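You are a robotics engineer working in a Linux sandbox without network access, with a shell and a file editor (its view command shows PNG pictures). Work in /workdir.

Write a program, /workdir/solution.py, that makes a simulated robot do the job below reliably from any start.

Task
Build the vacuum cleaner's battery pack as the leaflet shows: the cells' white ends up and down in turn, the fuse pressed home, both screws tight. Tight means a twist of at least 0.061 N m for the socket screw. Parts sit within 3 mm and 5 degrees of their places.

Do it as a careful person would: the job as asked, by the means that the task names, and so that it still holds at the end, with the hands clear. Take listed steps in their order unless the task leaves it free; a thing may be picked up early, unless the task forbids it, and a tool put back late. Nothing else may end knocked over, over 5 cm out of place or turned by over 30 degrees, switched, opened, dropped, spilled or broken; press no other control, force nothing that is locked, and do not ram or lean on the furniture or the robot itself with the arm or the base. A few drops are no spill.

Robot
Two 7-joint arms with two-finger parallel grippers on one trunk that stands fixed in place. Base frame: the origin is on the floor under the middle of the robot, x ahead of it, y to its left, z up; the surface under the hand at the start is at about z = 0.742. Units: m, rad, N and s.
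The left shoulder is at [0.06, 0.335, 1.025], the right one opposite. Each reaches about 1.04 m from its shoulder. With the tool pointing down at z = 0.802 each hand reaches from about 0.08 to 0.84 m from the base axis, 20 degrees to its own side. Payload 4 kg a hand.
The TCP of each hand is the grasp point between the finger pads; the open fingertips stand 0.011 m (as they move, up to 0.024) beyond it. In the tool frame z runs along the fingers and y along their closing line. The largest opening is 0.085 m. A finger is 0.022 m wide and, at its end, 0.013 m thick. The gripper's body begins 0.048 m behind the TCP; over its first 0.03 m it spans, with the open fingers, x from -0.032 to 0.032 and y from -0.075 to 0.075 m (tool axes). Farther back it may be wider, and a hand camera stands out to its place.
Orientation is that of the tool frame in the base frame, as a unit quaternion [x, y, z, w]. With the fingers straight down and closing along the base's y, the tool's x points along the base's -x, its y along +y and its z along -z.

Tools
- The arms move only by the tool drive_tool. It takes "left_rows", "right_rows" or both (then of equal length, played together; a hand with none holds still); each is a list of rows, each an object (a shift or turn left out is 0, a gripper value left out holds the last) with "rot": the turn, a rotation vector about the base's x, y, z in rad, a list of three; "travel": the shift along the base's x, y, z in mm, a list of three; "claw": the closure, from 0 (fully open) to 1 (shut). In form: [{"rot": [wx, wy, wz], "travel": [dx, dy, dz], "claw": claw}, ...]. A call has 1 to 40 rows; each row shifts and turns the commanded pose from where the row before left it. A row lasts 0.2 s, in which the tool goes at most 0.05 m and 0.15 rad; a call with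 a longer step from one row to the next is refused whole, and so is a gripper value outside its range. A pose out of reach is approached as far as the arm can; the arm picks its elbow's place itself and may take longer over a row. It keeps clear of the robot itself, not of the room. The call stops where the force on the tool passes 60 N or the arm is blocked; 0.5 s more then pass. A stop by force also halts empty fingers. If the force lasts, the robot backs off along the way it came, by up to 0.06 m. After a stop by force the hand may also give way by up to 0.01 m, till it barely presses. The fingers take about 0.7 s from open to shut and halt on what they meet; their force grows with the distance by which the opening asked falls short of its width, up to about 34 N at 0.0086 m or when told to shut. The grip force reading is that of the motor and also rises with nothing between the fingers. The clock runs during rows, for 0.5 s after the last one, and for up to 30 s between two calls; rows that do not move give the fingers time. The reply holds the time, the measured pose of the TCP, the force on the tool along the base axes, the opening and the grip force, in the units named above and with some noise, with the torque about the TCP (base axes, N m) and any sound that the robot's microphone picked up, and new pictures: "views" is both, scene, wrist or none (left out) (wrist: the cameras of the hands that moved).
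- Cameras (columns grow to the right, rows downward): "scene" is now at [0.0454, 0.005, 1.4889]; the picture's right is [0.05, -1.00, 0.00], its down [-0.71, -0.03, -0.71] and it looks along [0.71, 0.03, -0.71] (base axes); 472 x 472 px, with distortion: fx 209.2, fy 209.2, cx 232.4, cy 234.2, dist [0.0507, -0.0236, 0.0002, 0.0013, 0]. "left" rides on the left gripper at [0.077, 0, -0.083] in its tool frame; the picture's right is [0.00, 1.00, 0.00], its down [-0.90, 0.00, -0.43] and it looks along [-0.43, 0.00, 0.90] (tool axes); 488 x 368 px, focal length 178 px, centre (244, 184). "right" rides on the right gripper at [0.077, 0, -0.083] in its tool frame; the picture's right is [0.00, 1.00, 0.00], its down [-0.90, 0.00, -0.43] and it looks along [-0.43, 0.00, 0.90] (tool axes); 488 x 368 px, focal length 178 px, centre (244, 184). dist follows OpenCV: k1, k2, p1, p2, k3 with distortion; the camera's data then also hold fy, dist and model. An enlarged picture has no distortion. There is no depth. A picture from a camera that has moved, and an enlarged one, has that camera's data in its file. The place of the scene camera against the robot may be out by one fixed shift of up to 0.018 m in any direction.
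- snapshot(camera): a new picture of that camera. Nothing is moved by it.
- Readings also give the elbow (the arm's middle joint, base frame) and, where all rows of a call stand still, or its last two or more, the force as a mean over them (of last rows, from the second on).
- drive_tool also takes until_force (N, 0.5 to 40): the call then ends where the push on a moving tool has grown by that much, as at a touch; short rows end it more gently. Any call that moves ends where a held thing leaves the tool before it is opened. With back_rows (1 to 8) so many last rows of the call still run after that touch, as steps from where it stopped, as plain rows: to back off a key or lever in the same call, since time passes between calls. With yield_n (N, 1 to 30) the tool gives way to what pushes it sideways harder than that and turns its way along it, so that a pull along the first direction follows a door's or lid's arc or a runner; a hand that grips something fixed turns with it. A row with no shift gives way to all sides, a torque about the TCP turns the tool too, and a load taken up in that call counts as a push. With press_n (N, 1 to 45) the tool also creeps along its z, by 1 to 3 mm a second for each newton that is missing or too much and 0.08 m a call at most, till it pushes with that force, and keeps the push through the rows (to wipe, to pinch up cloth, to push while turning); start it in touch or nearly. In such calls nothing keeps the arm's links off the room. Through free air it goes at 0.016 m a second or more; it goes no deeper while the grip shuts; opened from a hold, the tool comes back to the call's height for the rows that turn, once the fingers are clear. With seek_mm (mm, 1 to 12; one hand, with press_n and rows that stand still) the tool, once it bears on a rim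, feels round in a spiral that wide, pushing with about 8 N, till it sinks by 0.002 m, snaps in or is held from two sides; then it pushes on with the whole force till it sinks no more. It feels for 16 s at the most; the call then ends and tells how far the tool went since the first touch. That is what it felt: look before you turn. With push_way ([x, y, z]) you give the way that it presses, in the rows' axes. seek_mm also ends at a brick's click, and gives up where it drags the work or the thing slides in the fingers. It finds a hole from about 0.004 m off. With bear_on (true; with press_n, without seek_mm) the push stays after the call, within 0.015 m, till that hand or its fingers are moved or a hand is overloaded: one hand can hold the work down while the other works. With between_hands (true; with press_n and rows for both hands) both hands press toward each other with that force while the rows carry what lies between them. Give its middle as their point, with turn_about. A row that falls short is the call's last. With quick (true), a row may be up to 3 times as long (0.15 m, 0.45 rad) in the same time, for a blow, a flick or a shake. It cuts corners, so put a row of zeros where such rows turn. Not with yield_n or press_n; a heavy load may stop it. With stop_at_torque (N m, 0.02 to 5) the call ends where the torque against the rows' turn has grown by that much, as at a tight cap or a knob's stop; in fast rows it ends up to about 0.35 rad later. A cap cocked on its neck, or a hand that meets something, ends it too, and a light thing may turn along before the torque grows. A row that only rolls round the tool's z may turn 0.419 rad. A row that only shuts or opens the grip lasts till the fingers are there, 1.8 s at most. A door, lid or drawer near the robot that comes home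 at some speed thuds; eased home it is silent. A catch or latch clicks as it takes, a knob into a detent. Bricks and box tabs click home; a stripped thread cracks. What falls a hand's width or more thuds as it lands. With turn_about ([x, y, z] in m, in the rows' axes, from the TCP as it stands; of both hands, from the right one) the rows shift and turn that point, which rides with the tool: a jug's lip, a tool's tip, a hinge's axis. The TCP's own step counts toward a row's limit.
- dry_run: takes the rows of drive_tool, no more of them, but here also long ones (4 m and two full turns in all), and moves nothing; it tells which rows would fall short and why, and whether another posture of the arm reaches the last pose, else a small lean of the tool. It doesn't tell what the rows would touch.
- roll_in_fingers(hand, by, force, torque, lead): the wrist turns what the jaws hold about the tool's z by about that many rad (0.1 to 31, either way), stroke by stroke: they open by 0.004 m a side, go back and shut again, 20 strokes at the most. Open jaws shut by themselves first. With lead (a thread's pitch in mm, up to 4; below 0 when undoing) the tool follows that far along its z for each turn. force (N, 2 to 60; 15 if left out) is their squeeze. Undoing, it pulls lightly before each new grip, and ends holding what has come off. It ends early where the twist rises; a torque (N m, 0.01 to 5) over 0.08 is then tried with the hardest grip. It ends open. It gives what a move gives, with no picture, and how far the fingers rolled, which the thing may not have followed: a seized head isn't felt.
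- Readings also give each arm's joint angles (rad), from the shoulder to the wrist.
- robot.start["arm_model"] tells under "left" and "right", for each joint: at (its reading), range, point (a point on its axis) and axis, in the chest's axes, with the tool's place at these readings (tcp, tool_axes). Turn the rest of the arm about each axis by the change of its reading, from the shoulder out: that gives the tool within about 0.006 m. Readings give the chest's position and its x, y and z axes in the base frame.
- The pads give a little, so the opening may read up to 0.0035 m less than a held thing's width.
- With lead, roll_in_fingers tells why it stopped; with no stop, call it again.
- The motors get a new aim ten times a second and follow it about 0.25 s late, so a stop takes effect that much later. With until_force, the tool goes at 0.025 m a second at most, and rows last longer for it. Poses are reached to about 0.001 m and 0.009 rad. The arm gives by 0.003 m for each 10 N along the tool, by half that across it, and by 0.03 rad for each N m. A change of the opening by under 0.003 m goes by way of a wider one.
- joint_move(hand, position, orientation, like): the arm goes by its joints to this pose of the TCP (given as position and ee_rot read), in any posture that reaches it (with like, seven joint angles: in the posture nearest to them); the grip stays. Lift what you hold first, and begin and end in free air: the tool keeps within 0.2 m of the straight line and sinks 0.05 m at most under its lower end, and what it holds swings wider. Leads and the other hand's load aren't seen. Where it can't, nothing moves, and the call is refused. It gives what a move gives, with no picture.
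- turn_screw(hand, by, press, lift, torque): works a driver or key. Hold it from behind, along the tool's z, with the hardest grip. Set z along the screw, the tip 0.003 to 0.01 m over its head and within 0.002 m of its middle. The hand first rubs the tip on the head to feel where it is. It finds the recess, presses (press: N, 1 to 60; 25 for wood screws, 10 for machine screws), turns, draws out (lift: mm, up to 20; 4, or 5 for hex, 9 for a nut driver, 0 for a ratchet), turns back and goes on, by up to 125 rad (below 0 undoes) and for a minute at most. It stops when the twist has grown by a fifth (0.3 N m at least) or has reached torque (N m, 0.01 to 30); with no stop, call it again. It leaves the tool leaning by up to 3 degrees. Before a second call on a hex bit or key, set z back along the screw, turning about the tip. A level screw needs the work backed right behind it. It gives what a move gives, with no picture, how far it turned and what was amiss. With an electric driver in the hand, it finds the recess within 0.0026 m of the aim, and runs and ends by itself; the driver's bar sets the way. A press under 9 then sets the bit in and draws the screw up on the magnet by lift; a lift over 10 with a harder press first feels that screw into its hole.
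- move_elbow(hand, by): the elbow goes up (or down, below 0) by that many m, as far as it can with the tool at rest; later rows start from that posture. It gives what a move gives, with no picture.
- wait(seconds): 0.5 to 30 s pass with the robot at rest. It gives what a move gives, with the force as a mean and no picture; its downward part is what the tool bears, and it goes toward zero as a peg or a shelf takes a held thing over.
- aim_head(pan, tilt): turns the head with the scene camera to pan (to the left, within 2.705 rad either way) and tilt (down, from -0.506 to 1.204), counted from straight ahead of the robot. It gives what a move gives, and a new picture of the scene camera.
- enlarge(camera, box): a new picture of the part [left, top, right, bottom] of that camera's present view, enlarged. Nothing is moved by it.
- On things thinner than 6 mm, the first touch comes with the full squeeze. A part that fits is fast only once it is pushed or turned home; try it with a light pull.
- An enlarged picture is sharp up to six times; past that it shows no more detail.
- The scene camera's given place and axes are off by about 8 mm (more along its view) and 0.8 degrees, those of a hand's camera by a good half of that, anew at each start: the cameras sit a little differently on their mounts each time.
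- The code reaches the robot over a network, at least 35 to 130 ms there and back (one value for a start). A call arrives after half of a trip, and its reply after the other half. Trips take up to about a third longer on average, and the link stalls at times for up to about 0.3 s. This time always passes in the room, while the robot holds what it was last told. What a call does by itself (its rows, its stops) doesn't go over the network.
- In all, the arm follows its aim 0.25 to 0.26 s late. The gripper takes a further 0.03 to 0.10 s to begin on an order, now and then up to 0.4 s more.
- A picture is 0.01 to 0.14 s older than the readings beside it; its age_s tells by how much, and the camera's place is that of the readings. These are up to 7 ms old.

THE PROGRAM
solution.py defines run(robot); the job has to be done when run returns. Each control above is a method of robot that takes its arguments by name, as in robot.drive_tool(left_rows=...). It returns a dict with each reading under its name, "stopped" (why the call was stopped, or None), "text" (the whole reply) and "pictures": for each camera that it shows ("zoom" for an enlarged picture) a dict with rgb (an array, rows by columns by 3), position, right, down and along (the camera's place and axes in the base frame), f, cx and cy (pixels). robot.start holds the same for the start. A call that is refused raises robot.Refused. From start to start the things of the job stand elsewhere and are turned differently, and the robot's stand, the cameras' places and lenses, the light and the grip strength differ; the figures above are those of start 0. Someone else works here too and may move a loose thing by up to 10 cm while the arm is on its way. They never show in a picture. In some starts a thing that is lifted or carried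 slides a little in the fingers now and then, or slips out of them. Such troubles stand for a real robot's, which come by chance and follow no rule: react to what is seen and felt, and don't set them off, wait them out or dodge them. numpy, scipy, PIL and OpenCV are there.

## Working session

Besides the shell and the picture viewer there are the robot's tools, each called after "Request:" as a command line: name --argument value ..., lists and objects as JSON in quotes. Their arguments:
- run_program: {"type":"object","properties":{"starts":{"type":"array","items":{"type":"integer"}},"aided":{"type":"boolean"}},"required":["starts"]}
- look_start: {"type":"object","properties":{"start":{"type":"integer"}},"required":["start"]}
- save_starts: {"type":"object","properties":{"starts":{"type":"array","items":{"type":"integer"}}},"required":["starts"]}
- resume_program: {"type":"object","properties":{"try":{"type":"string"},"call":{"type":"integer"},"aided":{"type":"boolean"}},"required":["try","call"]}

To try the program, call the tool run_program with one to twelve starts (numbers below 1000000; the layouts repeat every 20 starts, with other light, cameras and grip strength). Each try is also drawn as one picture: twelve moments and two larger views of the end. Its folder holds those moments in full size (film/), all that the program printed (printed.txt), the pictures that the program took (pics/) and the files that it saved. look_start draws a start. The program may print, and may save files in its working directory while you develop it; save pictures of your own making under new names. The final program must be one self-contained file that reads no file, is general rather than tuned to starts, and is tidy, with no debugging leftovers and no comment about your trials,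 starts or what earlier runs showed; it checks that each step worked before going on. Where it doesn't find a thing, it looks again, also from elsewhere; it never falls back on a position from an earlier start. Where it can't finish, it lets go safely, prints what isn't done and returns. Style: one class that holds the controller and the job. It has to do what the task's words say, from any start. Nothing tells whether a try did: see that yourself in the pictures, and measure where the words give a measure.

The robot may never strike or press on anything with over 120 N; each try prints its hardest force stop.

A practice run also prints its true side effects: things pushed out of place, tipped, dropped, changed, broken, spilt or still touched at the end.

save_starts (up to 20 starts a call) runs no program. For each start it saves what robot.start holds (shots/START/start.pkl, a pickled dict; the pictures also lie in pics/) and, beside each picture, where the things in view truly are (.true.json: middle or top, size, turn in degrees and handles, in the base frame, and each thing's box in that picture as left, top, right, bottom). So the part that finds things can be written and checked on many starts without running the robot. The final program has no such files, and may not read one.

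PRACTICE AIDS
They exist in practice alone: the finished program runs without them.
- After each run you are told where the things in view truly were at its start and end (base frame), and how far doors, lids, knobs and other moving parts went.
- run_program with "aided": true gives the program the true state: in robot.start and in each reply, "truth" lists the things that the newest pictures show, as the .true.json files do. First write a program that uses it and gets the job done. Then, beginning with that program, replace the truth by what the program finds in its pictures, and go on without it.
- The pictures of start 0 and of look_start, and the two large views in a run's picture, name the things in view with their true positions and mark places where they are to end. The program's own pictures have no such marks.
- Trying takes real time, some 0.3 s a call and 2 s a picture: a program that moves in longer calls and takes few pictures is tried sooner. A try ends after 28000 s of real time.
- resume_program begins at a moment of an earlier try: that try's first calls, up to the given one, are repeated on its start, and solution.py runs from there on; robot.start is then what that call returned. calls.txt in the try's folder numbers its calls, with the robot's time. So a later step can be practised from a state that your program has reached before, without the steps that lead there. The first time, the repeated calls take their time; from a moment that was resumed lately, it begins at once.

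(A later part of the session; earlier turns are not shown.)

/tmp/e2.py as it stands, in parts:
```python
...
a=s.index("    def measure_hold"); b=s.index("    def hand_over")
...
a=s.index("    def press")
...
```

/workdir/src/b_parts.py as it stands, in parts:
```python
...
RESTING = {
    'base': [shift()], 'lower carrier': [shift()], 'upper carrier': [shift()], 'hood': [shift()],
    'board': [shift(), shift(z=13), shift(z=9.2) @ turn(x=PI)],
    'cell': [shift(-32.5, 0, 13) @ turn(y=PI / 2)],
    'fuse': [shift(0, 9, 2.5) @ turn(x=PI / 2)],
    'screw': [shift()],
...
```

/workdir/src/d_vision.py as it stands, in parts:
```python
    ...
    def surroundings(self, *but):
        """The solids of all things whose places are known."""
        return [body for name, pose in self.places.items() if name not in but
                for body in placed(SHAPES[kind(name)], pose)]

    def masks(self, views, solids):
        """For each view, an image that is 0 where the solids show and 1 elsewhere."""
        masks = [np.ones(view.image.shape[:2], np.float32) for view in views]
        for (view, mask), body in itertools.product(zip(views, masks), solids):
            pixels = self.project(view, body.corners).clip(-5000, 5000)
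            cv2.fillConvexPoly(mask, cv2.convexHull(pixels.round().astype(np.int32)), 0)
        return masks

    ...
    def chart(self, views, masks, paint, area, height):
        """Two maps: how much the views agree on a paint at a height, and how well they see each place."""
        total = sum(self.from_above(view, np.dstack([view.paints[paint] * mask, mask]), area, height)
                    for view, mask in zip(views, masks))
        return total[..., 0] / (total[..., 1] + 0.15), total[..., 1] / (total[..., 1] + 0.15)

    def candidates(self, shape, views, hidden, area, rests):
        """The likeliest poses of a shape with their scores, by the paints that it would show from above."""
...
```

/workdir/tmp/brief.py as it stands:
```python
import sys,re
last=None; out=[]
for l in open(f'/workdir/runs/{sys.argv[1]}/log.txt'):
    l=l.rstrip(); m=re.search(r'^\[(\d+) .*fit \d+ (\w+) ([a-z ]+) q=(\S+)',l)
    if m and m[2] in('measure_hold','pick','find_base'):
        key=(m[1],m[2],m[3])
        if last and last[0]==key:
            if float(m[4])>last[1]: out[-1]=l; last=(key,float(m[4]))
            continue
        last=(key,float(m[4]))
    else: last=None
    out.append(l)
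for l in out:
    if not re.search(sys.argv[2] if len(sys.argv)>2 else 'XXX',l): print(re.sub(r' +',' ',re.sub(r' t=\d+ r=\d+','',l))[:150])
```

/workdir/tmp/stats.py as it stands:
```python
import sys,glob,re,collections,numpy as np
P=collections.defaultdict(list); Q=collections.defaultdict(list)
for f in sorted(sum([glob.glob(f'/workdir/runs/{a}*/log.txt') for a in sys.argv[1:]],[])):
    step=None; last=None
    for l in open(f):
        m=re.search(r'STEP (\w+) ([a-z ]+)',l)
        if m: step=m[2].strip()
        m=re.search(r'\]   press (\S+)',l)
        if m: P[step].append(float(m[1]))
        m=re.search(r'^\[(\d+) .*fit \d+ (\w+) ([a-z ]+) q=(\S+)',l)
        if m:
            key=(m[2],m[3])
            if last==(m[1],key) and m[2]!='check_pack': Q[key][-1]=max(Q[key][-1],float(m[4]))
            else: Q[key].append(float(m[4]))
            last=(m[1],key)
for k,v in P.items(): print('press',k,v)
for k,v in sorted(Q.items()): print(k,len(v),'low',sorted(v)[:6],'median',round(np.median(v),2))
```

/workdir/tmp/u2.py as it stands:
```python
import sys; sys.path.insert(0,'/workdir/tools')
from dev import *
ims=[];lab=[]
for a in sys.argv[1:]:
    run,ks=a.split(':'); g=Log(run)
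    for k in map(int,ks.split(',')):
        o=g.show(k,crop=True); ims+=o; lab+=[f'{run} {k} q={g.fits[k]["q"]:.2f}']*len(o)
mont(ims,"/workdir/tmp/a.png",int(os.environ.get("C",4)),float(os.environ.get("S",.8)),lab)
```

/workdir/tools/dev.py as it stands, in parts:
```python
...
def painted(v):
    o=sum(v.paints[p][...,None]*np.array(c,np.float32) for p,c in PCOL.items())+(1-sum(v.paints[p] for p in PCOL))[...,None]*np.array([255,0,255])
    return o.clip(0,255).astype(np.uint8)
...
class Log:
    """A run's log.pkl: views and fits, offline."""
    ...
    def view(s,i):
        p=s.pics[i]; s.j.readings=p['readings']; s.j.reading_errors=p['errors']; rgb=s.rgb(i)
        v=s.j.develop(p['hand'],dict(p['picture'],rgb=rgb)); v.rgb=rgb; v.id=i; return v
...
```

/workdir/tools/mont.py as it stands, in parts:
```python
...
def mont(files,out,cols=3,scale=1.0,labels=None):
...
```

```bash
cd /workdir; echo == 109; python tmp/brief.py 035_start109 | grep -B14 -A22 'SETBACK' | cut -c1-150; echo == 110; python tmp/brief.py 035_start110 | sed -n '/STEP tighten screw 1/,$p' | head -70
```

```text
== 109
[578] STEP install screw 2
[578] plan screw 2 5.79 right 30 right 30 ()
[583] fit 126 pick screw q=0.88 d [ 0.3 -0.2 -0. ] [ 0. -0. -3.5] err [-0.4 -0.3 0.5] foot -0.0 tilt 0.0/0
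[588] grip screw 2 right 30 8.3 [-0.3, 0.4, 0.6]
[593] fit 127 measure_hold screw q=0.79 d [-0.6 -0. -0.4] [ 1.2 -2. 0. ] err [-0.4 0.4 0.1] foot 0.5 tilt 2.2/1
[600] feel insert True [0.1 1.1 8.7] [0.4, 0.4, 1.6]
[601] over 5.55 [-0.8, -0.3, 3.7]
[602] TEXT drive_tool stopped in row 3 (right hand): it sank and bears again, or is held from two sides; the commanded pose is now the measured one
[603] over -1.45 [-1.2, -0.3, 1.9]
[609] fit 134 check_pack screw q=0.85 d [ 0.3 0.2 -0. ] [-0. -0. 0.] err [-1.2 0. -0.2] foot 0.2 tilt 0.3/0
[609] fit 135 check_pack screw q=0.90 d [-1.2 -0.7 0.3] [-0. -0. -0.1] err [-1. -0.3 0.3] foot 0.7 tilt 0.3/0
[609] STEP tighten screw 1
[609] plan driver 39.04 right 30 left 13 ()
[613] fit 136 pick driver q=0.64 d [-0.2 -2.3 -1.1] [-3.1 -0.9 -3.6] err [ 0.1 -5. -1.5] foot -1.0 tilt 3.3/1
[618] SETBACK the right hand does not get to its place
[618] RECOVER ('driver', 'right', 30)
[628] find driver [0.91, 0.85, 0.26, 0.18] [ 662.3 -129.2 8.2] err [-0.5 0.8 -0.3] foot 0.2 tilt 1.1/1
[634] fit 139 recognise driver q=0.93 d [-0.3 0. -0. ] [-0. -0. 2.9] err [-0.8 0.8 -0.3] foot 0.1 tilt 1.1/1
[640] fit 140 check_pack screw q=0.87 d [-0.2 -0.2 0. ] [0. 0. 0.] err [-1.3 -0.2 -0.2] foot 0.2 tilt 0.3/0
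[640] fit 141 check_pack screw q=0.91 d [0.2 1.2 0.1] [ 0. 0. -0.1] err [-0.8 0.9 0.4] foot 0.8 tilt 0.3/0
[640] STEP tighten screw 1
[640] plan driver 39.14 right 24 left 11 ()
[644] fit 143 pick driver q=0.69 d [ 0.2 -0.1 0.2] [ 0.5 -0.3 -11.7] err [-0.5 0.9 -0.2] foot 0.3 tilt 1.0/1
[648] grip driver right 24 23.5 [-0.7, -0.8, -0.3]
[655] fit 145 measure_hold driver q=0.84 d [ 0.8 0.3 -0.1] [1.3 0.1 0.2] err [-0.4 0.4 0.3] foot 8.0 tilt 35.1/35
[661] grip driver left 11 23.8 [1.1, 0.1, 0.3]
[668] fit 152 measure_hold driver q=0.76 d [ 0.3 -0. -0.3] [-0.2 -0.2 2.3] err [-0.9 0. -0.1] foot 0.4 tilt 0.3/0
[673] fit 159 measure_hold driver q=0.71 d [-0.2 0.1 0. ] [ 0.1 -0.1 -0.4] err [-0.1 0.1 0.2] foot 0.7 tilt 0.2/0
[673] fit 166 aim screw q=0.86 d [ 0. -0.2 -0.2] [ 0. -0. 0.] err [-1.3 -0.4 -0.4] foot 0.0 tilt 0.3/0
[677] S aim screw [1.3 0.4] top 109 est 109.0 screw [1.3 0.4] top 109 est 109.0 hood 99/0 hood 99/0 tip [ -0.7 -0. 112.9] roll 2.44 [-0.4, -0.6, 0.1] 
[678] S down tip [ 0.3 0.2 106.4] roll 2.44 [-0.6, 0.0, 6.9] -0.01
[679] S stroke False tip [ 0.3 -0.1 105.8] roll -2.13 [-0.7, 0.9, 7.8] 0.0
[680] feel draw_out True [-0.1 -0.1 3.1] [-0.2, 0.1, -0.3]
[683] S out tip [ 0. -0.4 110.6] roll -2.08 [0.8, 0.0, -0.1] -0.01
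[687] fit 167 measure_hold driver q=0.77 d [-0.1 0.1 0.2] [ 0.1 -0. -1.6] err [-0.1 0.6 -0.2] foot 0.3 tilt 0.1/0
[687] fit 174 aim screw q=0.82 d [ 0.3 0.1 -0.8] [ 0. -0. 0.] err [-1. -0.3 -0.3] foot 0.2 tilt 0.2/0
[691] S aim screw [1. 0.3] top 108 est 108.2 screw [1. 0.3] top 108 est 108.2 hood 99/0 hood 99/0 tip [ -0.7 -0.2 110.5] roll 2.26 [-0.5, 0.0, -0.3] 0
== 110
[629] STEP tighten screw 1
[629] plan driver 1.5 right 4 right 4 ()
[632] fit 135 pick driver q=0.85 d [-0.3 1.3 1.4] [-1.3 -0.4 10.2] err [ 0.3 -1. 0.9] foot 1.4 tilt 1.3/1
[641] grip driver right 4 24.5 [0.7, 0.0, -0.5]
[643] TEXT drive_tool None
[644] EXC wait look the driver has slipped out of the right hand
[644] SETBACK the driver has slipped out of the right hand
[644] RECOVER ('driver', 'right', 4)
[645] EXC drive_tool set_opening stopped in row 1 (right hand): the held thing left the tool; the commanded pose is now the measured one
[645] SETBACK(recover) stopped in row 1 (right hand): the held thing left the tool; the commanded pose is now the measured one
[645] RECOVER ('driver', 'right', 4)
[656] find driver [0.77, 0.34, 0.27, 0.1] [481.4 118.4 11.6]
[662] fit 136 recognise driver q=0.86 d [ 0. 0.1 -0. ] [ 0. 0. -0.2] err [-0.3 0.3 -0.4] foot 5.0 tilt 90.0/90
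[662] fallen 137 driver q=0.86 [481.3 118.1 11.6] [-10. 0. 0.] err [-0.3 0.2 -0.4] foot 5.0 tilt 90.0/90 25s
[668] fit 138 check_pack screw q=0.92 d [ 0.1 -0.1 -0.1] [ 0. -0.1 0.1] err [ 0.3 -0.5 -0.6] foot -0.2 tilt 0.3/0
[668] fit 139 check_pack screw q=0.93 d [ 0.1 0.3 -0.1] [-0. -0. 0.] err [-0.2 -0.1 -0.4] foot 0.0 tilt 0.3/0
[668] STEP tighten screw 1
[668] plan driver 216.2 left 16 right 14 ()
[668] plan driver 37.47 left 42 left 42 ()
[668] ASIDE driver
[668] plan driver 37.47 left 42 left 42 ()
[673] fit 140 pick driver q=0.92 d [ 0.3 -0. 0.3] [-0.5 0.1 -0.1] err [-0.1 0.1 -0.2] foot 5.2 tilt 90.0/90
[677] grip driver left 42 23.3 [0.0, -0.1, 0.5]
[679] EXC drive_tool drive the driver has slipped out of the left hand
[679] SETBACK the driver has slipped out of the left hand
[679] RECOVER ('driver', 'left', 42)
[689] find driver [0.63, 0.31, 0.19, 0.12] [592.6 174.9 11.6] err [ 0.7 0.5 -0.4] foot 5.0 tilt 90.0/90
[695] fit 141 recognise driver q=0.76 d [-0.3 0. -0. ] [ 0. 0. -0.] err [ 0.4 0.5 -0.5] foot 4.9 tilt 90.0/90
[695] fallen 142 driver q=0.76 [592.3 174.9 11.5] [-10. -0. 0.] err [ 0.4 0.5 -0.5] foot 4.9 tilt 90.0/90 32s
[701] fit 143 check_pack screw q=0.94 d [ 0. -0.2 -0.1] [ 0. -0.1 0. ] err [ 0.4 -0.7 -0.8] foot -0.3 tilt 0.2/0
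[701] fit 144 check_pack screw q=0.94 d [-0. -0.3 0.1] [ 0. -0. 0.] err [-0.2 -0.4 -0.3] foot 0.1 tilt 0.3/0
[701] STEP tighten screw 1
[701] plan driver 33.43 left 16 right 14 ()
[706] fit 145 pick driver q=0.91 d [ 0.3 -0. 0.6] [-0.7 0.2 -0. ] err [ 0.7 0.5 -0.1] foot 5.3 tilt 89.7/90
[712] grip driver left 16 23.6 [0.3, -0.6, 0.2]
[719] fit 146 measure_hold driver q=0.86 d [-0.1 -0.3 0.1] [0.2 0.4 0.3] err [-0.1 0. 0.5] foot 10.5 tilt 45.6/46
[723] grip driver right 14 23.2 [-0.5, -0.5, 1.0]
[730] fit 147 measure_hold driver q=0.80 d [-0.2 -0. 0.5] [-0.1 -0.1 -0.6] err [ 0.3 -0.1 0.2] foot 0.7 tilt 0.4/1
[735] fit 154 measure_hold driver q=0.88 d [0.3 0.1 3.4] [0.2 0.2 0.9] err [ 0.2 -0.3 -0.1] foot 0.4 tilt 0.7/0
[735] fit 155 aim screw q=0.94 d [-0.2 -0. -0.1] [-0. -0. 0.] err [ 0.2 -0.7 -0.9] foot -0.5 tilt 0.2/0
[737] S aim screw [-0.2 0.7] top 109 est 108.6 screw [-0.2 0.7] top 109 est 108.6 hood 99/0 hood 99/0 tip [ -0.6 0.6 113.3] roll 2.42 [0.1, -0.1, -0.8
[738] S down tip [ 0.2 0.9 109.2] roll 2.41 [-0.5, -1.5, 9.0] 0.0
[739] S stroke False tip [ 0.6 -0.2 105.7] roll -2.20 [-0.1, -1.7, 6.3] 0.01
[740] feel draw_out True [-0.4 0. 3. ] [0.8, 0.3, 1.0]
[745] S out tip [ 0.3 0. 109.8] roll -2.15 [0.2, 0.3, -0.9] 0.03
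[749] fit 156 measure_hold driver q=0.90 d [ 0.1 -0.1 -0.2] [-0.1 -0.2 0.6] err [ 0.1 -0.5 0.7] foot 0.2 tilt 0.3/0
[749] fit 157 aim screw q=0.91 d [-0.5 0.7 -0.5] [ 0. -0. -0.] err [-0.3 -0. -0.4] foot -1.0 tilt 0.2/0
[752] S aim screw [0.3 0. ] top 109 est 108.0 screw [0.3 0. ] top 109 est 108.0 hood 99/0 hood 99/0 tip [ -0.1 -0.4 110.1] roll 2.35 [0.2, 0.3, -1.1] 
[753] S down tip [ 0.3 -0.2 105.7] roll 2.35 [0.5, -1.8, 7.1] -0.03
[754] S stroke False tip [ 0.7 -0. 105.1] roll -2.27 [-0.2, -1.3, 7.3] 0.03
[755] feel draw_out True [0.1 0.2 3.2] [0.1, -0.1, 0.4]
[758] S out tip [ 0.2 0.1 109.2] roll -2.22 [1.0, -0.5, 0.3] 0.02
[762] fit 158 measure_hold driver q=0.90 d [ 0.1 0.1 -0.1] [ 0.1 0.1 -0.8] err [-0.3 -0.3 0.8] foot 0.3 tilt 0.3/0
[762] fit 159 aim screw q=0.84 d [ 0.4 0.1 -0.6] [ 0. -0. -0.] err [ 0.1 0.1 -0. ] foot -0.6 tilt 0.2/0
[765] S aim screw [-0.1 -0.1] top 108 est 107.4 screw [-0.1 -0.1] top 108 est 107.4 hood 99/0 hood 99/0 tip [ 0.5 -0.1 109.6] roll 2.34 [0.4, 0.5, -0.
[766] S down tip [ -0.3 -0. 105.4] roll 2.34 [-0.6, -1.2, 7.2] -0.02
[767] S stroke False tip [ 1. -0.2 104.7] roll -2.28 [-0.4, -1.7, 8.1] 0.0
[768] feel draw_out True [ 0.4 -0.3 3. ] [0.4, -0.6, 0.4]
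[773] S out tip [ 2. 0.2 109.3] roll -2.24 [-0.5, -0.4, -0.8] 0.01
[777] fit 160 measure_hold driver q=0.90 d [-0.1 -0.1 -0.1] [-0.1 -0.1 -0.8] err [ 0.3 -0.1 0.1] foot 0.6 tilt 0.6/1
[777] fit 161 aim screw q=0.88 d [ 0.3 0.1 -0.7] [ 0. -0. -0.] err [ 0.4 0.2 -0.8] foot -0.3 tilt 0.2/0
[781] S aim screw [-0.4 -0.2] top 107 est 106.7 screw [-0.4 -0.2] top 107 est 106.7 hood 99/0 hood 99/0 tip [ -1.1 0.2 109.3] roll 2.34 [0.0, -0.2, -0
[782] S down tip [ -0.2 0.2 104.4] roll 2.33 [0.3, -0.2, 7.1] 0.04
[783] S stroke False tip [ 0.4 0.1 103.8] roll -2.28 [0.0, -0.3, 5.7] 0.0
[784] feel draw_out True [ 0.3 -0.1 3.1] [0.2, 0.3, -0.2]
[787] S out tip [ -0.4 -0. 108. ] roll -2.24 [-0.5, -0.1, -0.3] -0.04
[791] fit 162 measure_hold driver q=0.88 d [-0. -0. 0.1] [0. 0.1 0. ] err [-0.1 -0.1 0.7] foot 0.2 tilt 0.1/0
[791] fit 163 aim screw q=0.88 d [-0.1 0.4 -0.4] [ 0. -0. 0.] err [ 0.3 -0.4 -0.2] foot -0.7 tilt 0.1/0
[795] S aim screw [-0.3 0.3] top 107 est 106.3 screw [-0.3 0.3] top 107 est 106.3 hood 99/0 hood 99/0 tip [ 0.1 -0.7 108.8] roll 2.25 [0.5, -0.1, -0.8
[796] S down tip [ -0.2 -0.3 104. ] roll 2.24 [-0.8, -0.5, 5.7] -0.02
```

```bash
cd /workdir && echo == 114; python tmp/brief.py 035_start114 | sed -n '/STEP install lower/,/STEP install cell 1/p'; python tmp/brief.py 035_start114 | sed -n '/STEP install screw 2/,/STEP tighten/p'; python tmp/stats.py 035 | sed 's/np.float64//g'
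```

```text
== 114
[88] STEP install lower carrier
[88] plan lower carrier 0.95 left 1 left 1 ()
[92] fit 9 pick lower carrier q=0.80 d [-0.1 0.3 -0. ] [ 0. -0. 0.] err [-0.6 -0.1 0.4] foot -0.1 tilt 0.0/0
[102] grip lower carrier left 1 24.9 [1.1, 0.2, 0.9]
[104] EXC drive_tool drive the lower carrier has slipped out of the left hand
[104] SETBACK the lower carrier has slipped out of the left hand
[104] RECOVER ('lower carrier', 'left', 1)
[114] find lower carrier [0.63, 0.55, 0.45, 0.2] [566.7 120.8 0. ] err [15.7 14.8 -5.5] foot 0.0 tilt 0.0/6
[120] fit 10 recognise lower carrier q=0.57 d [ 0.3 -0.6 0. ] [-0. 0. 0.9] err [16.1 14.1 -5.4] foot 0.0 tilt 0.0/6
[120] fallen 11 lower carrier q=0.73 [534.7 91.4 6.8] [ 0.8 -0.9 9.9] err [-15.5 -14.7 1.2] foot 0.4 tilt 7.0/6 47s
[120] STEP install lower carrier
[120] plan lower carrier 9.2 left 40 left 40 ()
[124] fit 12 pick lower carrier q=0.39 d [ 4.7 -1.6 -0. ] [-0. 0. -3.2] err [-31.8 -25.2 7.2] foot 0.4 tilt 7.0/0
[124] SETBACK the lower carrier is not where it was
[124] RECOVER ('lower carrier', 'left', 40)
[134] find lower carrier [0.99, 0.81, 0.54, 0.31] [571.6 114.9 13. ] err [-0.4 -0.1 0.5] foot -0.0 tilt 180.0/0
[140] fit 13 recognise lower carrier q=0.99 d [-0.2 -0.2 -0. ] [0. 0. 0.1] err [-0.6 -0.2 0.5] foot -0.0 tilt 180.0/0
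[140] fallen 14 lower carrier q=0.81 [571.4 114.8 -0. ] [-0. 0. 10.] err [-0.6 -0.2 0.5] foot -0.0 tilt 0.0/0 24s
[140] STEP install lower carrier
[140] plan lower carrier 8.82 left 13 left 13 ()
[144] fit 15 pick lower carrier q=0.83 d [ 0.1 0. -0. ] [ 0. -0. -0.1] err [-0.5 -0.2 0.5] foot -0.1 tilt 0.0/0
[153] grip lower carrier left 13 24.7 [0.5, -3.3, 9.4]
[159] fit 16 measure_hold lower carrier q=0.65 d [ 0.3 -0. 3.5] [0. 0.8 0.1] err [-0.1 0.1 0.1] foot -0.3 tilt 0.8/1
[166] feel insert True [ 0.3 -0.1 8.7] [-0.2, 0.1, 1.0]
[167] over 5.48 [-0.6, 0.2, 4.7]
[168] TEXT drive_tool stopped in row 3 (left hand): it sank and bears again, or is held from two sides; the commanded pose is now the measured one
[169] over -0.4 [-0.6, 0.9, 6.0]
[174] feel press True [-0.7 0.6 9.3] [-0.4, 0.2, 1.0]
[176] press -0.08
[180] fit 23 check_pack lower carrier q=0.81 d [-0.8 -1. -0.5] [0. 0. 0.2] err [-0. 0.1 0.2] foot -0.4 tilt 0.1/0
[180] STEP install cell 1
[652] STEP install screw 2
[652] plan screw 2 13.25 right 3 right 3 ()
[657] fit 111 pick screw q=0.00 d [ 0. -0. 0.] [-0. 0. -0.]
[657] SETBACK the screw 2 is not where it was
[657] RECOVER ('screw 2', 'right', 3)
[668] find screw 2 [0.9, 0.89, 0.77] [450.1 35.9 -0. ] err [ 0.1 -0.1 0.5] foot -0.0 tilt 0.0/0
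[674] fit 112 recognise screw q=0.92 d [-0.1 0.1 -0. ] [ 0. -0. 4.7] err [ 0. -0. 0.5] foot -0.0 tilt 0.0/0
[680] fit 113 check_pack screw q=0.93 d [0.1 0.1 0. ] [-0. -0. 0.] err [-0.7 0.4 -0.4] foot 0.0 tilt 0.2/0
[680] STEP install screw 2
[680] plan screw 2 13.82 right 7 right 7 ()
[684] fit 114 pick screw q=0.94 d [-0.2 0.6 -0. ] [0. 0. 7.1] err [-0.2 0.6 0.5] foot -0.0 tilt 0.0/0
[692] grip screw 2 right 7 7.7 [0.0, 0.9, -0.3]
[697] fit 115 measure_hold screw q=0.90 d [ 0.2 -0.1 -0.5] [-0.2 -0.8 -0.1] err [-0.5 0.4 0.5] foot 1.0 tilt 0.9/0
[704] feel insert True [-0.1 -0.1 1.9] [-0.1, 0.3, -0.4]
[705] over -1.29 [-0.5, -0.3, 3.4]
[711] fit 116 check_pack screw q=0.85 d [ 0. -0.4 -0.1] [ 0. -0. -0.] err [-0.7 0. -0.5] foot -0.1 tilt 0.1/0
[711] fit 117 check_pack screw q=0.97 d [-0.8 0.3 0.2] [ 0. -0. -0.] err [-0.8 0.4 -0. ] foot 0.4 tilt 0.2/0
[711] STEP tighten screw 1
press lower carrier [0.51, -0.1, -0.08, -1.0]
press upper carrier [0.14, -0.02, -0.25, -0.05]
press board [0.14, 0.3, -0.1, -0.78]
press fuse [-0.83, 0.09, -0.67, -1.14]
press hood [0.72, 0.24, 0.48, -0.56]
('aim', 'screw') 64 low [0.78, 0.79, 0.79, 0.8, 0.8, 0.8] median 0.85
('check_pack', 'board') 4 low [0.93, 0.93, 0.93, 0.94] median 0.93
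('check_pack', 'cell') 84 low [0.65, 0.66, 0.69, 0.7, 0.73, 0.75] median 0.9
('check_pack', 'fuse') 4 low [0.97, 0.98, 0.98, 0.98] median 0.98
('check_pack', 'hood') 4 low [0.87, 0.91, 0.92, 0.95] median 0.92
('check_pack', 'lower carrier') 4 low [0.75, 0.8, 0.8, 0.81] median 0.8
('check_pack', 'screw') 19 low [0.81, 0.84, 0.85, 0.85, 0.87, 0.87] median 0.91
('check_pack', 'upper carrier') 4 low [0.83, 0.91, 0.95, 0.98] median 0.93
('find_base', 'base') 4 low [0.73, 0.76, 0.82, 0.84] median 0.79
('find_base', 'jig') 4 low [0.68, 0.77, 0.86, 0.87] median 0.82
('measure_hold', 'board') 4 low [0.83, 0.87, 0.92, 0.95] median 0.9
('measure_hold', 'cell') 48 low [0.81, 0.82, 0.82, 0.82, 0.82, 0.82] median 0.9
('measure_hold', 'driver') 79 low [0.69, 0.71, 0.73, 0.74, 0.75, 0.75] median 0.85
('measure_hold', 'fuse') 8 low [0.76, 0.82, 0.86, 0.9, 0.92, 0.92] median 0.91
('measure_hold', 'hood') 4 low [0.9, 0.96, 0.97, 0.97] median 0.96
('measure_hold', 'lower carrier') 4 low [0.64, 0.65, 0.66, 0.69] median 0.66
('measure_hold', 'screw') 9 low [0.67, 0.68, 0.73, 0.73, 0.75, 0.79] median 0.75
('measure_hold', 'upper carrier') 5 low [0.73, 0.8, 0.8, 0.81, 0.84] median 0.8
('pick', 'board') 4 low [0.88, 0.91, 0.91, 0.97] median 0.91
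('pick', 'cell') 24 low [0.69, 0.71, 0.71, 0.75, 0.76, 0.77] median 0.8
('pick', 'driver') 7 low [0.64, 0.69, 0.85, 0.9, 0.91, 0.91] median 0.9
('pick', 'fuse') 5 low [0.87, 0.9, 0.93, 0.94, 0.97] median 0.93
('pick', 'hood') 5 low [0.9, 0.9, 0.97, 0.97, 0.98] median 0.97
('pick', 'lower carrier') 6 low [0.39, 0.74, 0.79, 0.8, 0.83, 0.83] median 0.8
('pick', 'screw') 9 low [0.0, 0.87, 0.88, 0.89, 0.9, 0.93] median 0.9
('pick', 'upper carrier') 4 low [0.64, 0.84, 0.88, 0.9] median 0.86
('recognise', 'board') 4 low [0.87, 0.89, 0.95, 0.95] median 0.92
('recognise', 'driver') 3 low [0.76, 0.86, 0.93] median 0.86
('recognise', 'hood') 6 low [0.21, 0.23, 0.3, 0.93, 0.94, 0.97] median 0.62
('recognise', 'lower carrier') 2 low [0.57, 0.99] median 0.78
('recognise', 'screw') 1 low [0.92] median 0.92
('recognise', 'stand') 4 low [0.98, 0.99, 0.99, 0.99] median 0.99
```

```bash
cd /workdir && for r in 109 110 114 156; do echo == $r; python tmp/brief.py 035_start$r | sed -n '1,/STEP install lower/p' | grep -v 'find cell'; done; sed -n '610,620p' runs/035_start109/calls.txt | cut -c1-400; python tmp/u2.py 035_start109:136,137,138,143
```

```text
== 109
[0] STEP survey work area
[20] fit 0 find_base jig q=0.77 d [10.5 -5.1 0. ] [-0. 0. -1.]
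[20] fit 2 find_base base q=0.76 d [ 0.4 -0.1 0. ] [-0. -0. -0.1] err [-0.7 -0.2 0.4] foot -0.1 tilt 0.1/0
[20] find stand [0.87, 0.17, 0.15, 0.07] [ 661.9 -129.8 0. ]
[20] find hood [0.09, 0.08, 0.08, 0.07] [488.5 25.7 0. ]
[27] find hood [0.31, 0.28, 0.19, 0.22] [471.6 111.4 89. ] err [ 3.6 -24.6 -0.5] foot -0.0 tilt 180.0/0
[33] fit 3 recognise hood q=0.30 d [-1.8 7.7 -0. ] [-0. 0. 0.] err [ 1.8 -16.9 -0.5] foot -0.0 tilt 180.0/0
[33] fallen 4 hood q=0.89 [467. 136.2 -0. ] [-0. -0. 10.] err [-1. 0.2 -0.5] foot -0.0 tilt 0.0/0 79s
[33] find board [0.89, 0.48, 0.45, 0.37] [697.9 355.2 0. ]
[40] find board [0.92, 0.92, 0.56, 0.45] [698.1 355.2 0. ] err [-0.9 0.2 -0.2] foot -0.0 tilt 0.0/0
[46] fit 5 recognise board q=0.89 d [ 0. -0. -0.] [ 0. -0. 0.] err [-0.9 0.2 -0.2] foot -0.0 tilt 0.0/0
[46] find upper carrier [0.84, 0.47, 0.33, 0.31] [611.1 193.3 0. ]
[46] find lower carrier [0.73, 0.54, 0.14] [493.9 418.8 -0.1]
[46] find fuse [0.8, 0.6] [748.8 37.5 2.5]
[46] find screw 1 [0.82, 0.77, 0.47, 0.36] [473.9 -3.3 -0. ]
[46] find screw 2 [0.77, 0.47, 0.36] [593.4 -37.1 -0. ]
[46] STEP install lower carrier
== 110
[0] STEP survey work area
[20] fit 0 find_base jig q=0.87 d [1.1 0.4 0. ] [ 0. 0. -1.1]
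[20] fit 2 find_base base q=0.82 d [0.5 0.1 0. ] [-0. -0. -0.]
[20] find stand [0.89, 0.15, 0.08, 0.08] [ 531.3 -252.6 0. ]
[20] find hood [0.96, 0.3, 0.27, 0.1] [527.6 184.1 0. ]
[27] find hood [0.9, 0.91, 0.84, 0.37] [527.8 184. 0. ] err [ 0.8 0. -0.5] foot -0.0 tilt 0.0/0
[33] fit 3 recognise hood q=0.94 d [-0.2 0. -0. ] [ 0. -0. 0.] err [ 0.6 0.1 -0.5] foot -0.0 tilt 0.0/0
[33] find board [0.87, 0.45, 0.38, 0.36] [352.6 180.8 -0. ]
[39] find board [0.95, 0.95, 0.51, 0.47] [352.8 180.7 -0. ] err [-0.2 -0.3 -0.2] foot -0.1 tilt 0.0/0
[45] fit 4 recognise board q=0.95 d [-0.1 0.1 -0. ] [0. 0. 0.1] err [-0.2 -0.2 -0.3] foot -0.1 tilt 0.1/0
[45] find upper carrier [0.86, 0.51, 0.33, 0.32] [292.1 35.1 0. ]
[45] find lower carrier [0.81, 0.59, 0.57, 0.14] [609.3 146.4 -0.2]
[45] find fuse [0.88, 0.59, 0.49] [ 573.3 -153.9 2.5]
[45] find screw 1 [0.84, 0.76, 0.41] [ 317.5 -136.3 -0. ]
[45] find screw 2 [0.76, 0.41] [498. -37.8 -0. ]
[45] STEP install lower carrier
== 114
[0] STEP survey work area
[20] fit 0 find_base jig q=0.86 d [1. 4.8 0. ] [ 0. 0. -1.]
[20] fit 2 find_base base q=0.84 d [ 0.4 -0.2 0. ] [-0. -0. -0.1]
[20] find stand [0.93, 0.17, 0.17, 0.16] [698. -97.5 0. ]
[20] find hood [0.1, 0.08, 0.07, 0.06] [762.2 -53.2 -0. ]
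[27] find hood [0.29, 0.22, 0.12, 0.09] [816.1 20. -0. ] err [ 96.1 -235. -0.5] foot -0.0 tilt 0.1/0
[33] fit 3 recognise hood q=0.23 d [ 0.6 -1.3 0. ] [-0. 0.1 -0.3] err [ 96.7 -236.3 -0.5] foot -0.0 tilt 0.1/0
[33] fallen 4 hood q=0.28 [807.6 -1.7 95. ] [ -0.2 0.7 -10. ] err [ 90.8 -257.7 5.6] foot 3.5 tilt 175.8/0 71s
[49] find hood [0.11, 0.11, 0.1, 0.09] [762.9 -46.7 -0. ]
[56] find hood [0.24, 0.2, 0.13, 0.12] [815.3 -0.3 -0. ] err [ 95.3 -255.3 -0.5] foot -0.0 tilt 0.0/0
[62] fit 5 recognise hood q=0.21 d [ 0.6 -0.9 0. ] [-0. 0. 0.8] err [ 95.9 -256.2 -0.5] foot -0.0 tilt 0.1/0
[62] fallen 6 hood q=0.30 [813.7 -5.5 8.8] [ 0.1 0.3 10. ] err [ 95.2 -260.9 8.3] foot 7.5 tilt 2.0/0 79s
[69] find hood [0.94, 0.77, 0.33, 0.24] [719.9 255.1 0. ] err [-0.1 0.1 -0.5] foot -0.0 tilt 0.0/0
[75] fit 7 recognise hood q=0.97 d [-0. -0. 0.] [ 0. -0. 0.] err [-0.2 0.1 -0.5] foot -0.0 tilt 0.0/0
[75] find board [0.86, 0.47, 0.49, 0.42] [620.6 49.8 -0. ]
[82] find board [0.94, 0.94, 0.64, 0.53] [620.6 49.7 -0. ] err [-0.4 -0.3 -0.2] foot -0.1 tilt 0.0/0
[88] fit 8 recognise board q=0.95 d [ 0.1 -0. 0. ] [0. 0. 0.1] err [-0.3 -0.3 -0.2] foot -0.1 tilt 0.0/0
[88] find upper carrier [0.84, 0.29, 0.3, 0.2] [482.7 276.1 -0. ]
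[88] find lower carrier [0.68, 0.5, 0.48, 0.15] [419.5 345.6 -0.1]
[88] find fuse [0.94, 0.46] [669.5 114.5 2.5]
[88] find screw 1 [0.8, 0.8] [439.3 8.4 -0. ]
[88] find screw 2 [0.8] [450. 36.3 -0. ]
[88] STEP install lower carrier
== 156
[0] STEP survey work area
[22] fit 0 find_base jig q=0.68 d [-2.5 4.7 0. ] [ 0. 0. -0.9]
[22] fit 2 find_base base q=0.73 d [ 0.6 -0.4 0. ] [-0. -0. -0.1]
[22] find stand [0.89, 0.16, 0.13, 0.12] [579.8 -99.2 0. ]
[22] find hood [0.95, 0.95, 0.33, 0.28] [543. 303. -0.]
[29] find hood [0.91, 0.9, 0.9, 0.77] [543.2 303.1 -0. ] err [ 0.2 0.1 -0.5] foot -0.0 tilt 0.0/0
[35] fit 3 recognise hood q=0.93 d [-0.1 0. -0. ] [0. 0. 0.] err [ 0.1 0.1 -0.5] foot -0.1 tilt 0.0/0
[35] find board [0.8, 0.42, 0.36, 0.35] [384.6 378.3 -0. ]
[41] find board [0.87, 0.87, 0.51, 0.39] [385. 378.1 -0. ] err [ 1. 0.1 -0.2] foot -0.1 tilt 0.1/0
[47] fit 4 recognise board q=0.87 d [-0.1 -0.1 -0. ] [-0. -0. 0.1] err [ 0.9 0.1 -0.3] foot -0.2 tilt 0.1/0
[47] find upper carrier [0.82, 0.47, 0.32, 0.33] [364. 177.4 0. ]
[47] find lower carrier [0.71, 0.71, 0.51, 0.51] [414.1 485.3 -0.2]
[47] find fuse [0.88, 0.54, 0.51] [588.6 120. 2.5]
[47] find screw 1 [0.8, 0.83, 0.52, 0.37] [619.4 64.4 -0. ]
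[47] find screw 2 [0.83, 0.52, 0.37, 0.25] [510.1 74. -0. ]
[47] STEP install lower carrier
610 986.7 s drive_tool
611 987.5 s drive_tool
612 988.5 s wait
613 988.6 s enlarge
614 990.8 s drive_tool
615 991.5 s drive_tool
616 992.3 s drive_tool
617 993.1 s drive_tool
618 993.8 s drive_tool
619 994.6 s drive_tool
620 995.8 s drive_tool
```

View /workdir/tmp/a.png

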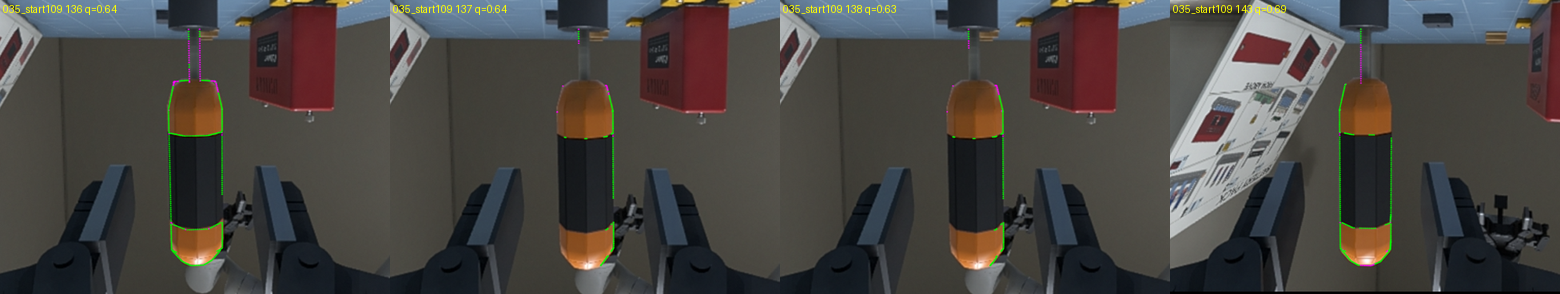

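```bash
cd /workdir && cat > tmp/z3.py <<'E'
from w1 import *
ims=[];lab=[]
for run,ids in (('035_start109',(2,4,6,8)),('035_start114',(2,4,6,8))):
    g=Log(run); V=[g.view(i) for i in ids]
    ims+=[v.rgb for v in V]+[painted(v) for v in V]; lab+=[run]*8
mont(ims,"/workdir/tmp/a.png",4,.8,lab)
E
cd tmp; python z3.py
```

```text
(no output)
```

View /workdir/tmp/a.png

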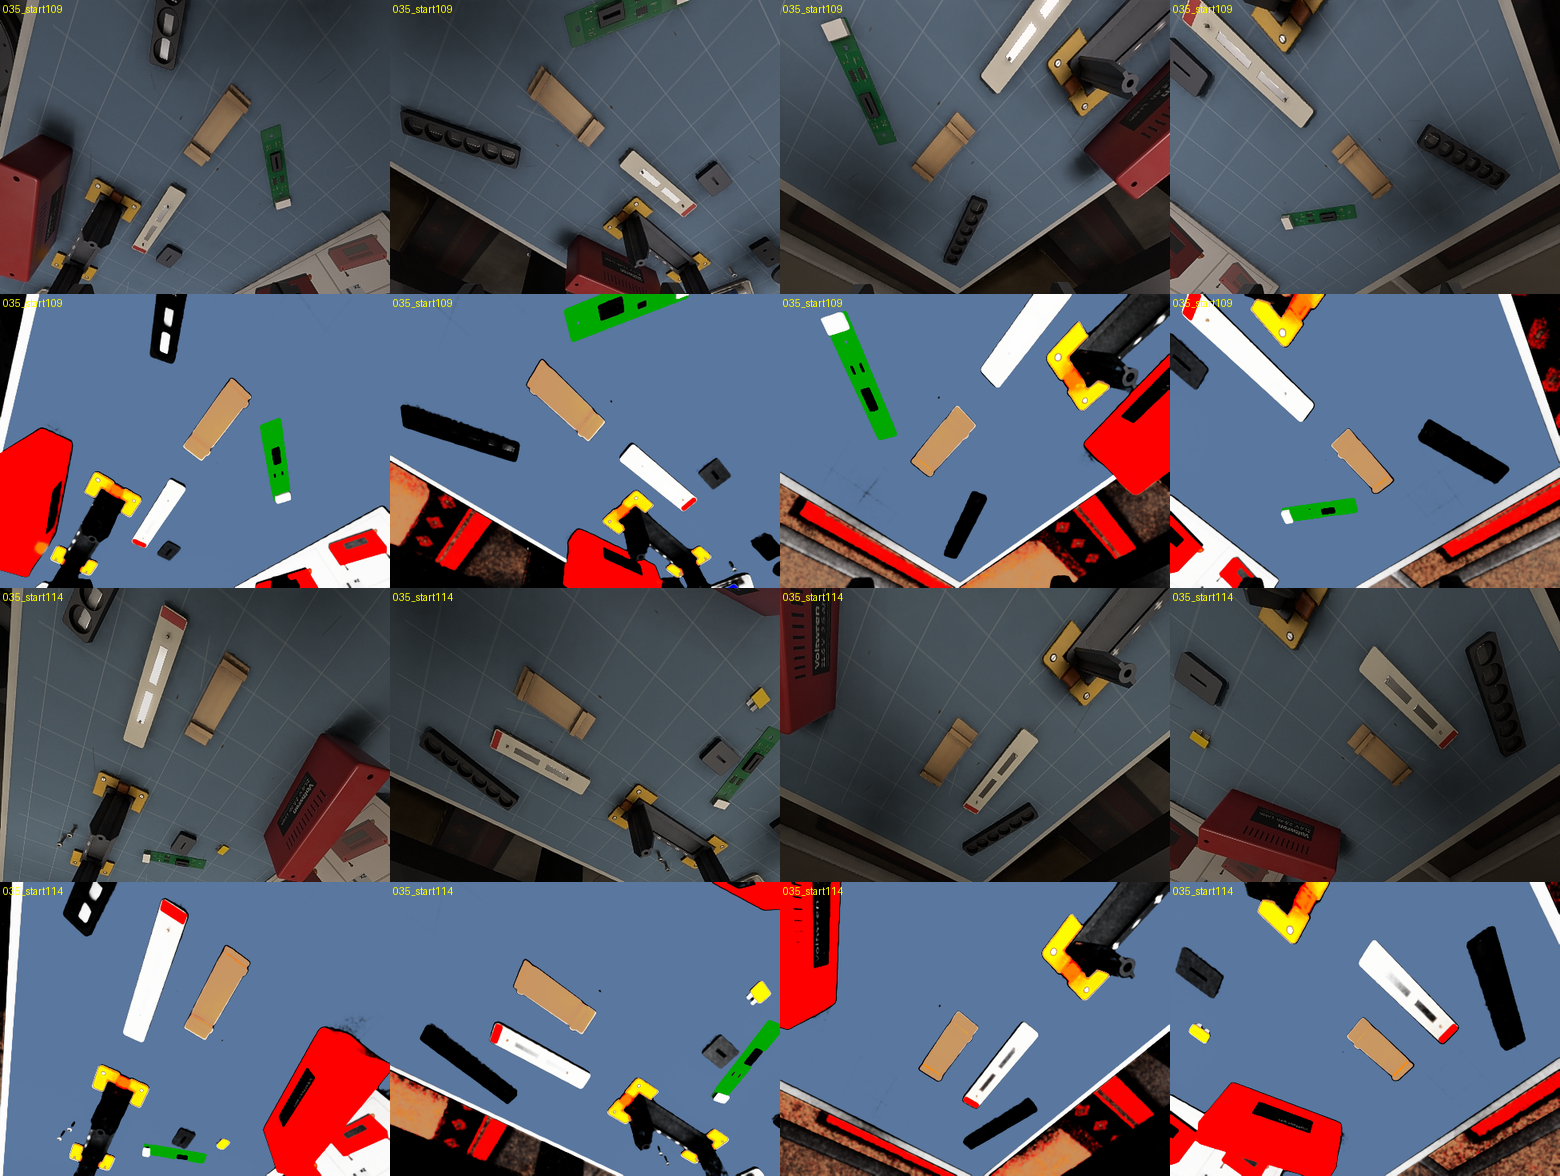

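```bash
cd /workdir && cat > tmp/z4.py <<'E'
from w1 import *
ims=[];lab=[]
for run in ('035_start109','035_start114'):
    g=Log(run); j=g.j; f=g.fits[2]; j.places=dict(f['places']); j.mounts=dict(f['mounts']); V=[g.view(i) for i in range(2,10)]
    O=j.surroundings(); M=j.masks(V,O)
    for s,P in j.candidates('hood',V,O,j.area,RESTING['hood']): print(run,round(s,3),P[:2,3],np.degrees(np.arctan2(P[1,0],P[0,0])))
    for z in (89,45,3):
        a,s=j.chart(V,M,'red',j.area,z); ims.append(np.uint8(np.dstack([a,a*0,s*.4])*255)[::-1,::-1].copy()); lab.append(f'{run} {z}')
mont(ims,"/workdir/tmp/a.png",3,1,lab)
E
cd tmp; python z4.py
```

```text
035_start109 0.192 [770.3    3.31] 80.81632653061226
035_start109 0.188 [538.3  467.31] 0.0
035_start109 0.188 [538.3  467.31] 179.59183673469386
035_start109 0.161 [488.3   29.31] 103.26530612244898
035_start114 0.145 [642.76 287.07] 26.938775510204078
035_start114 0.138 [686.76 193.07] 175.1020408163265
035_start114 0.138 [694.76 189.07] 8.979591836734693
035_start114 0.137 [656.76 319.07] 161.6326530612245
```

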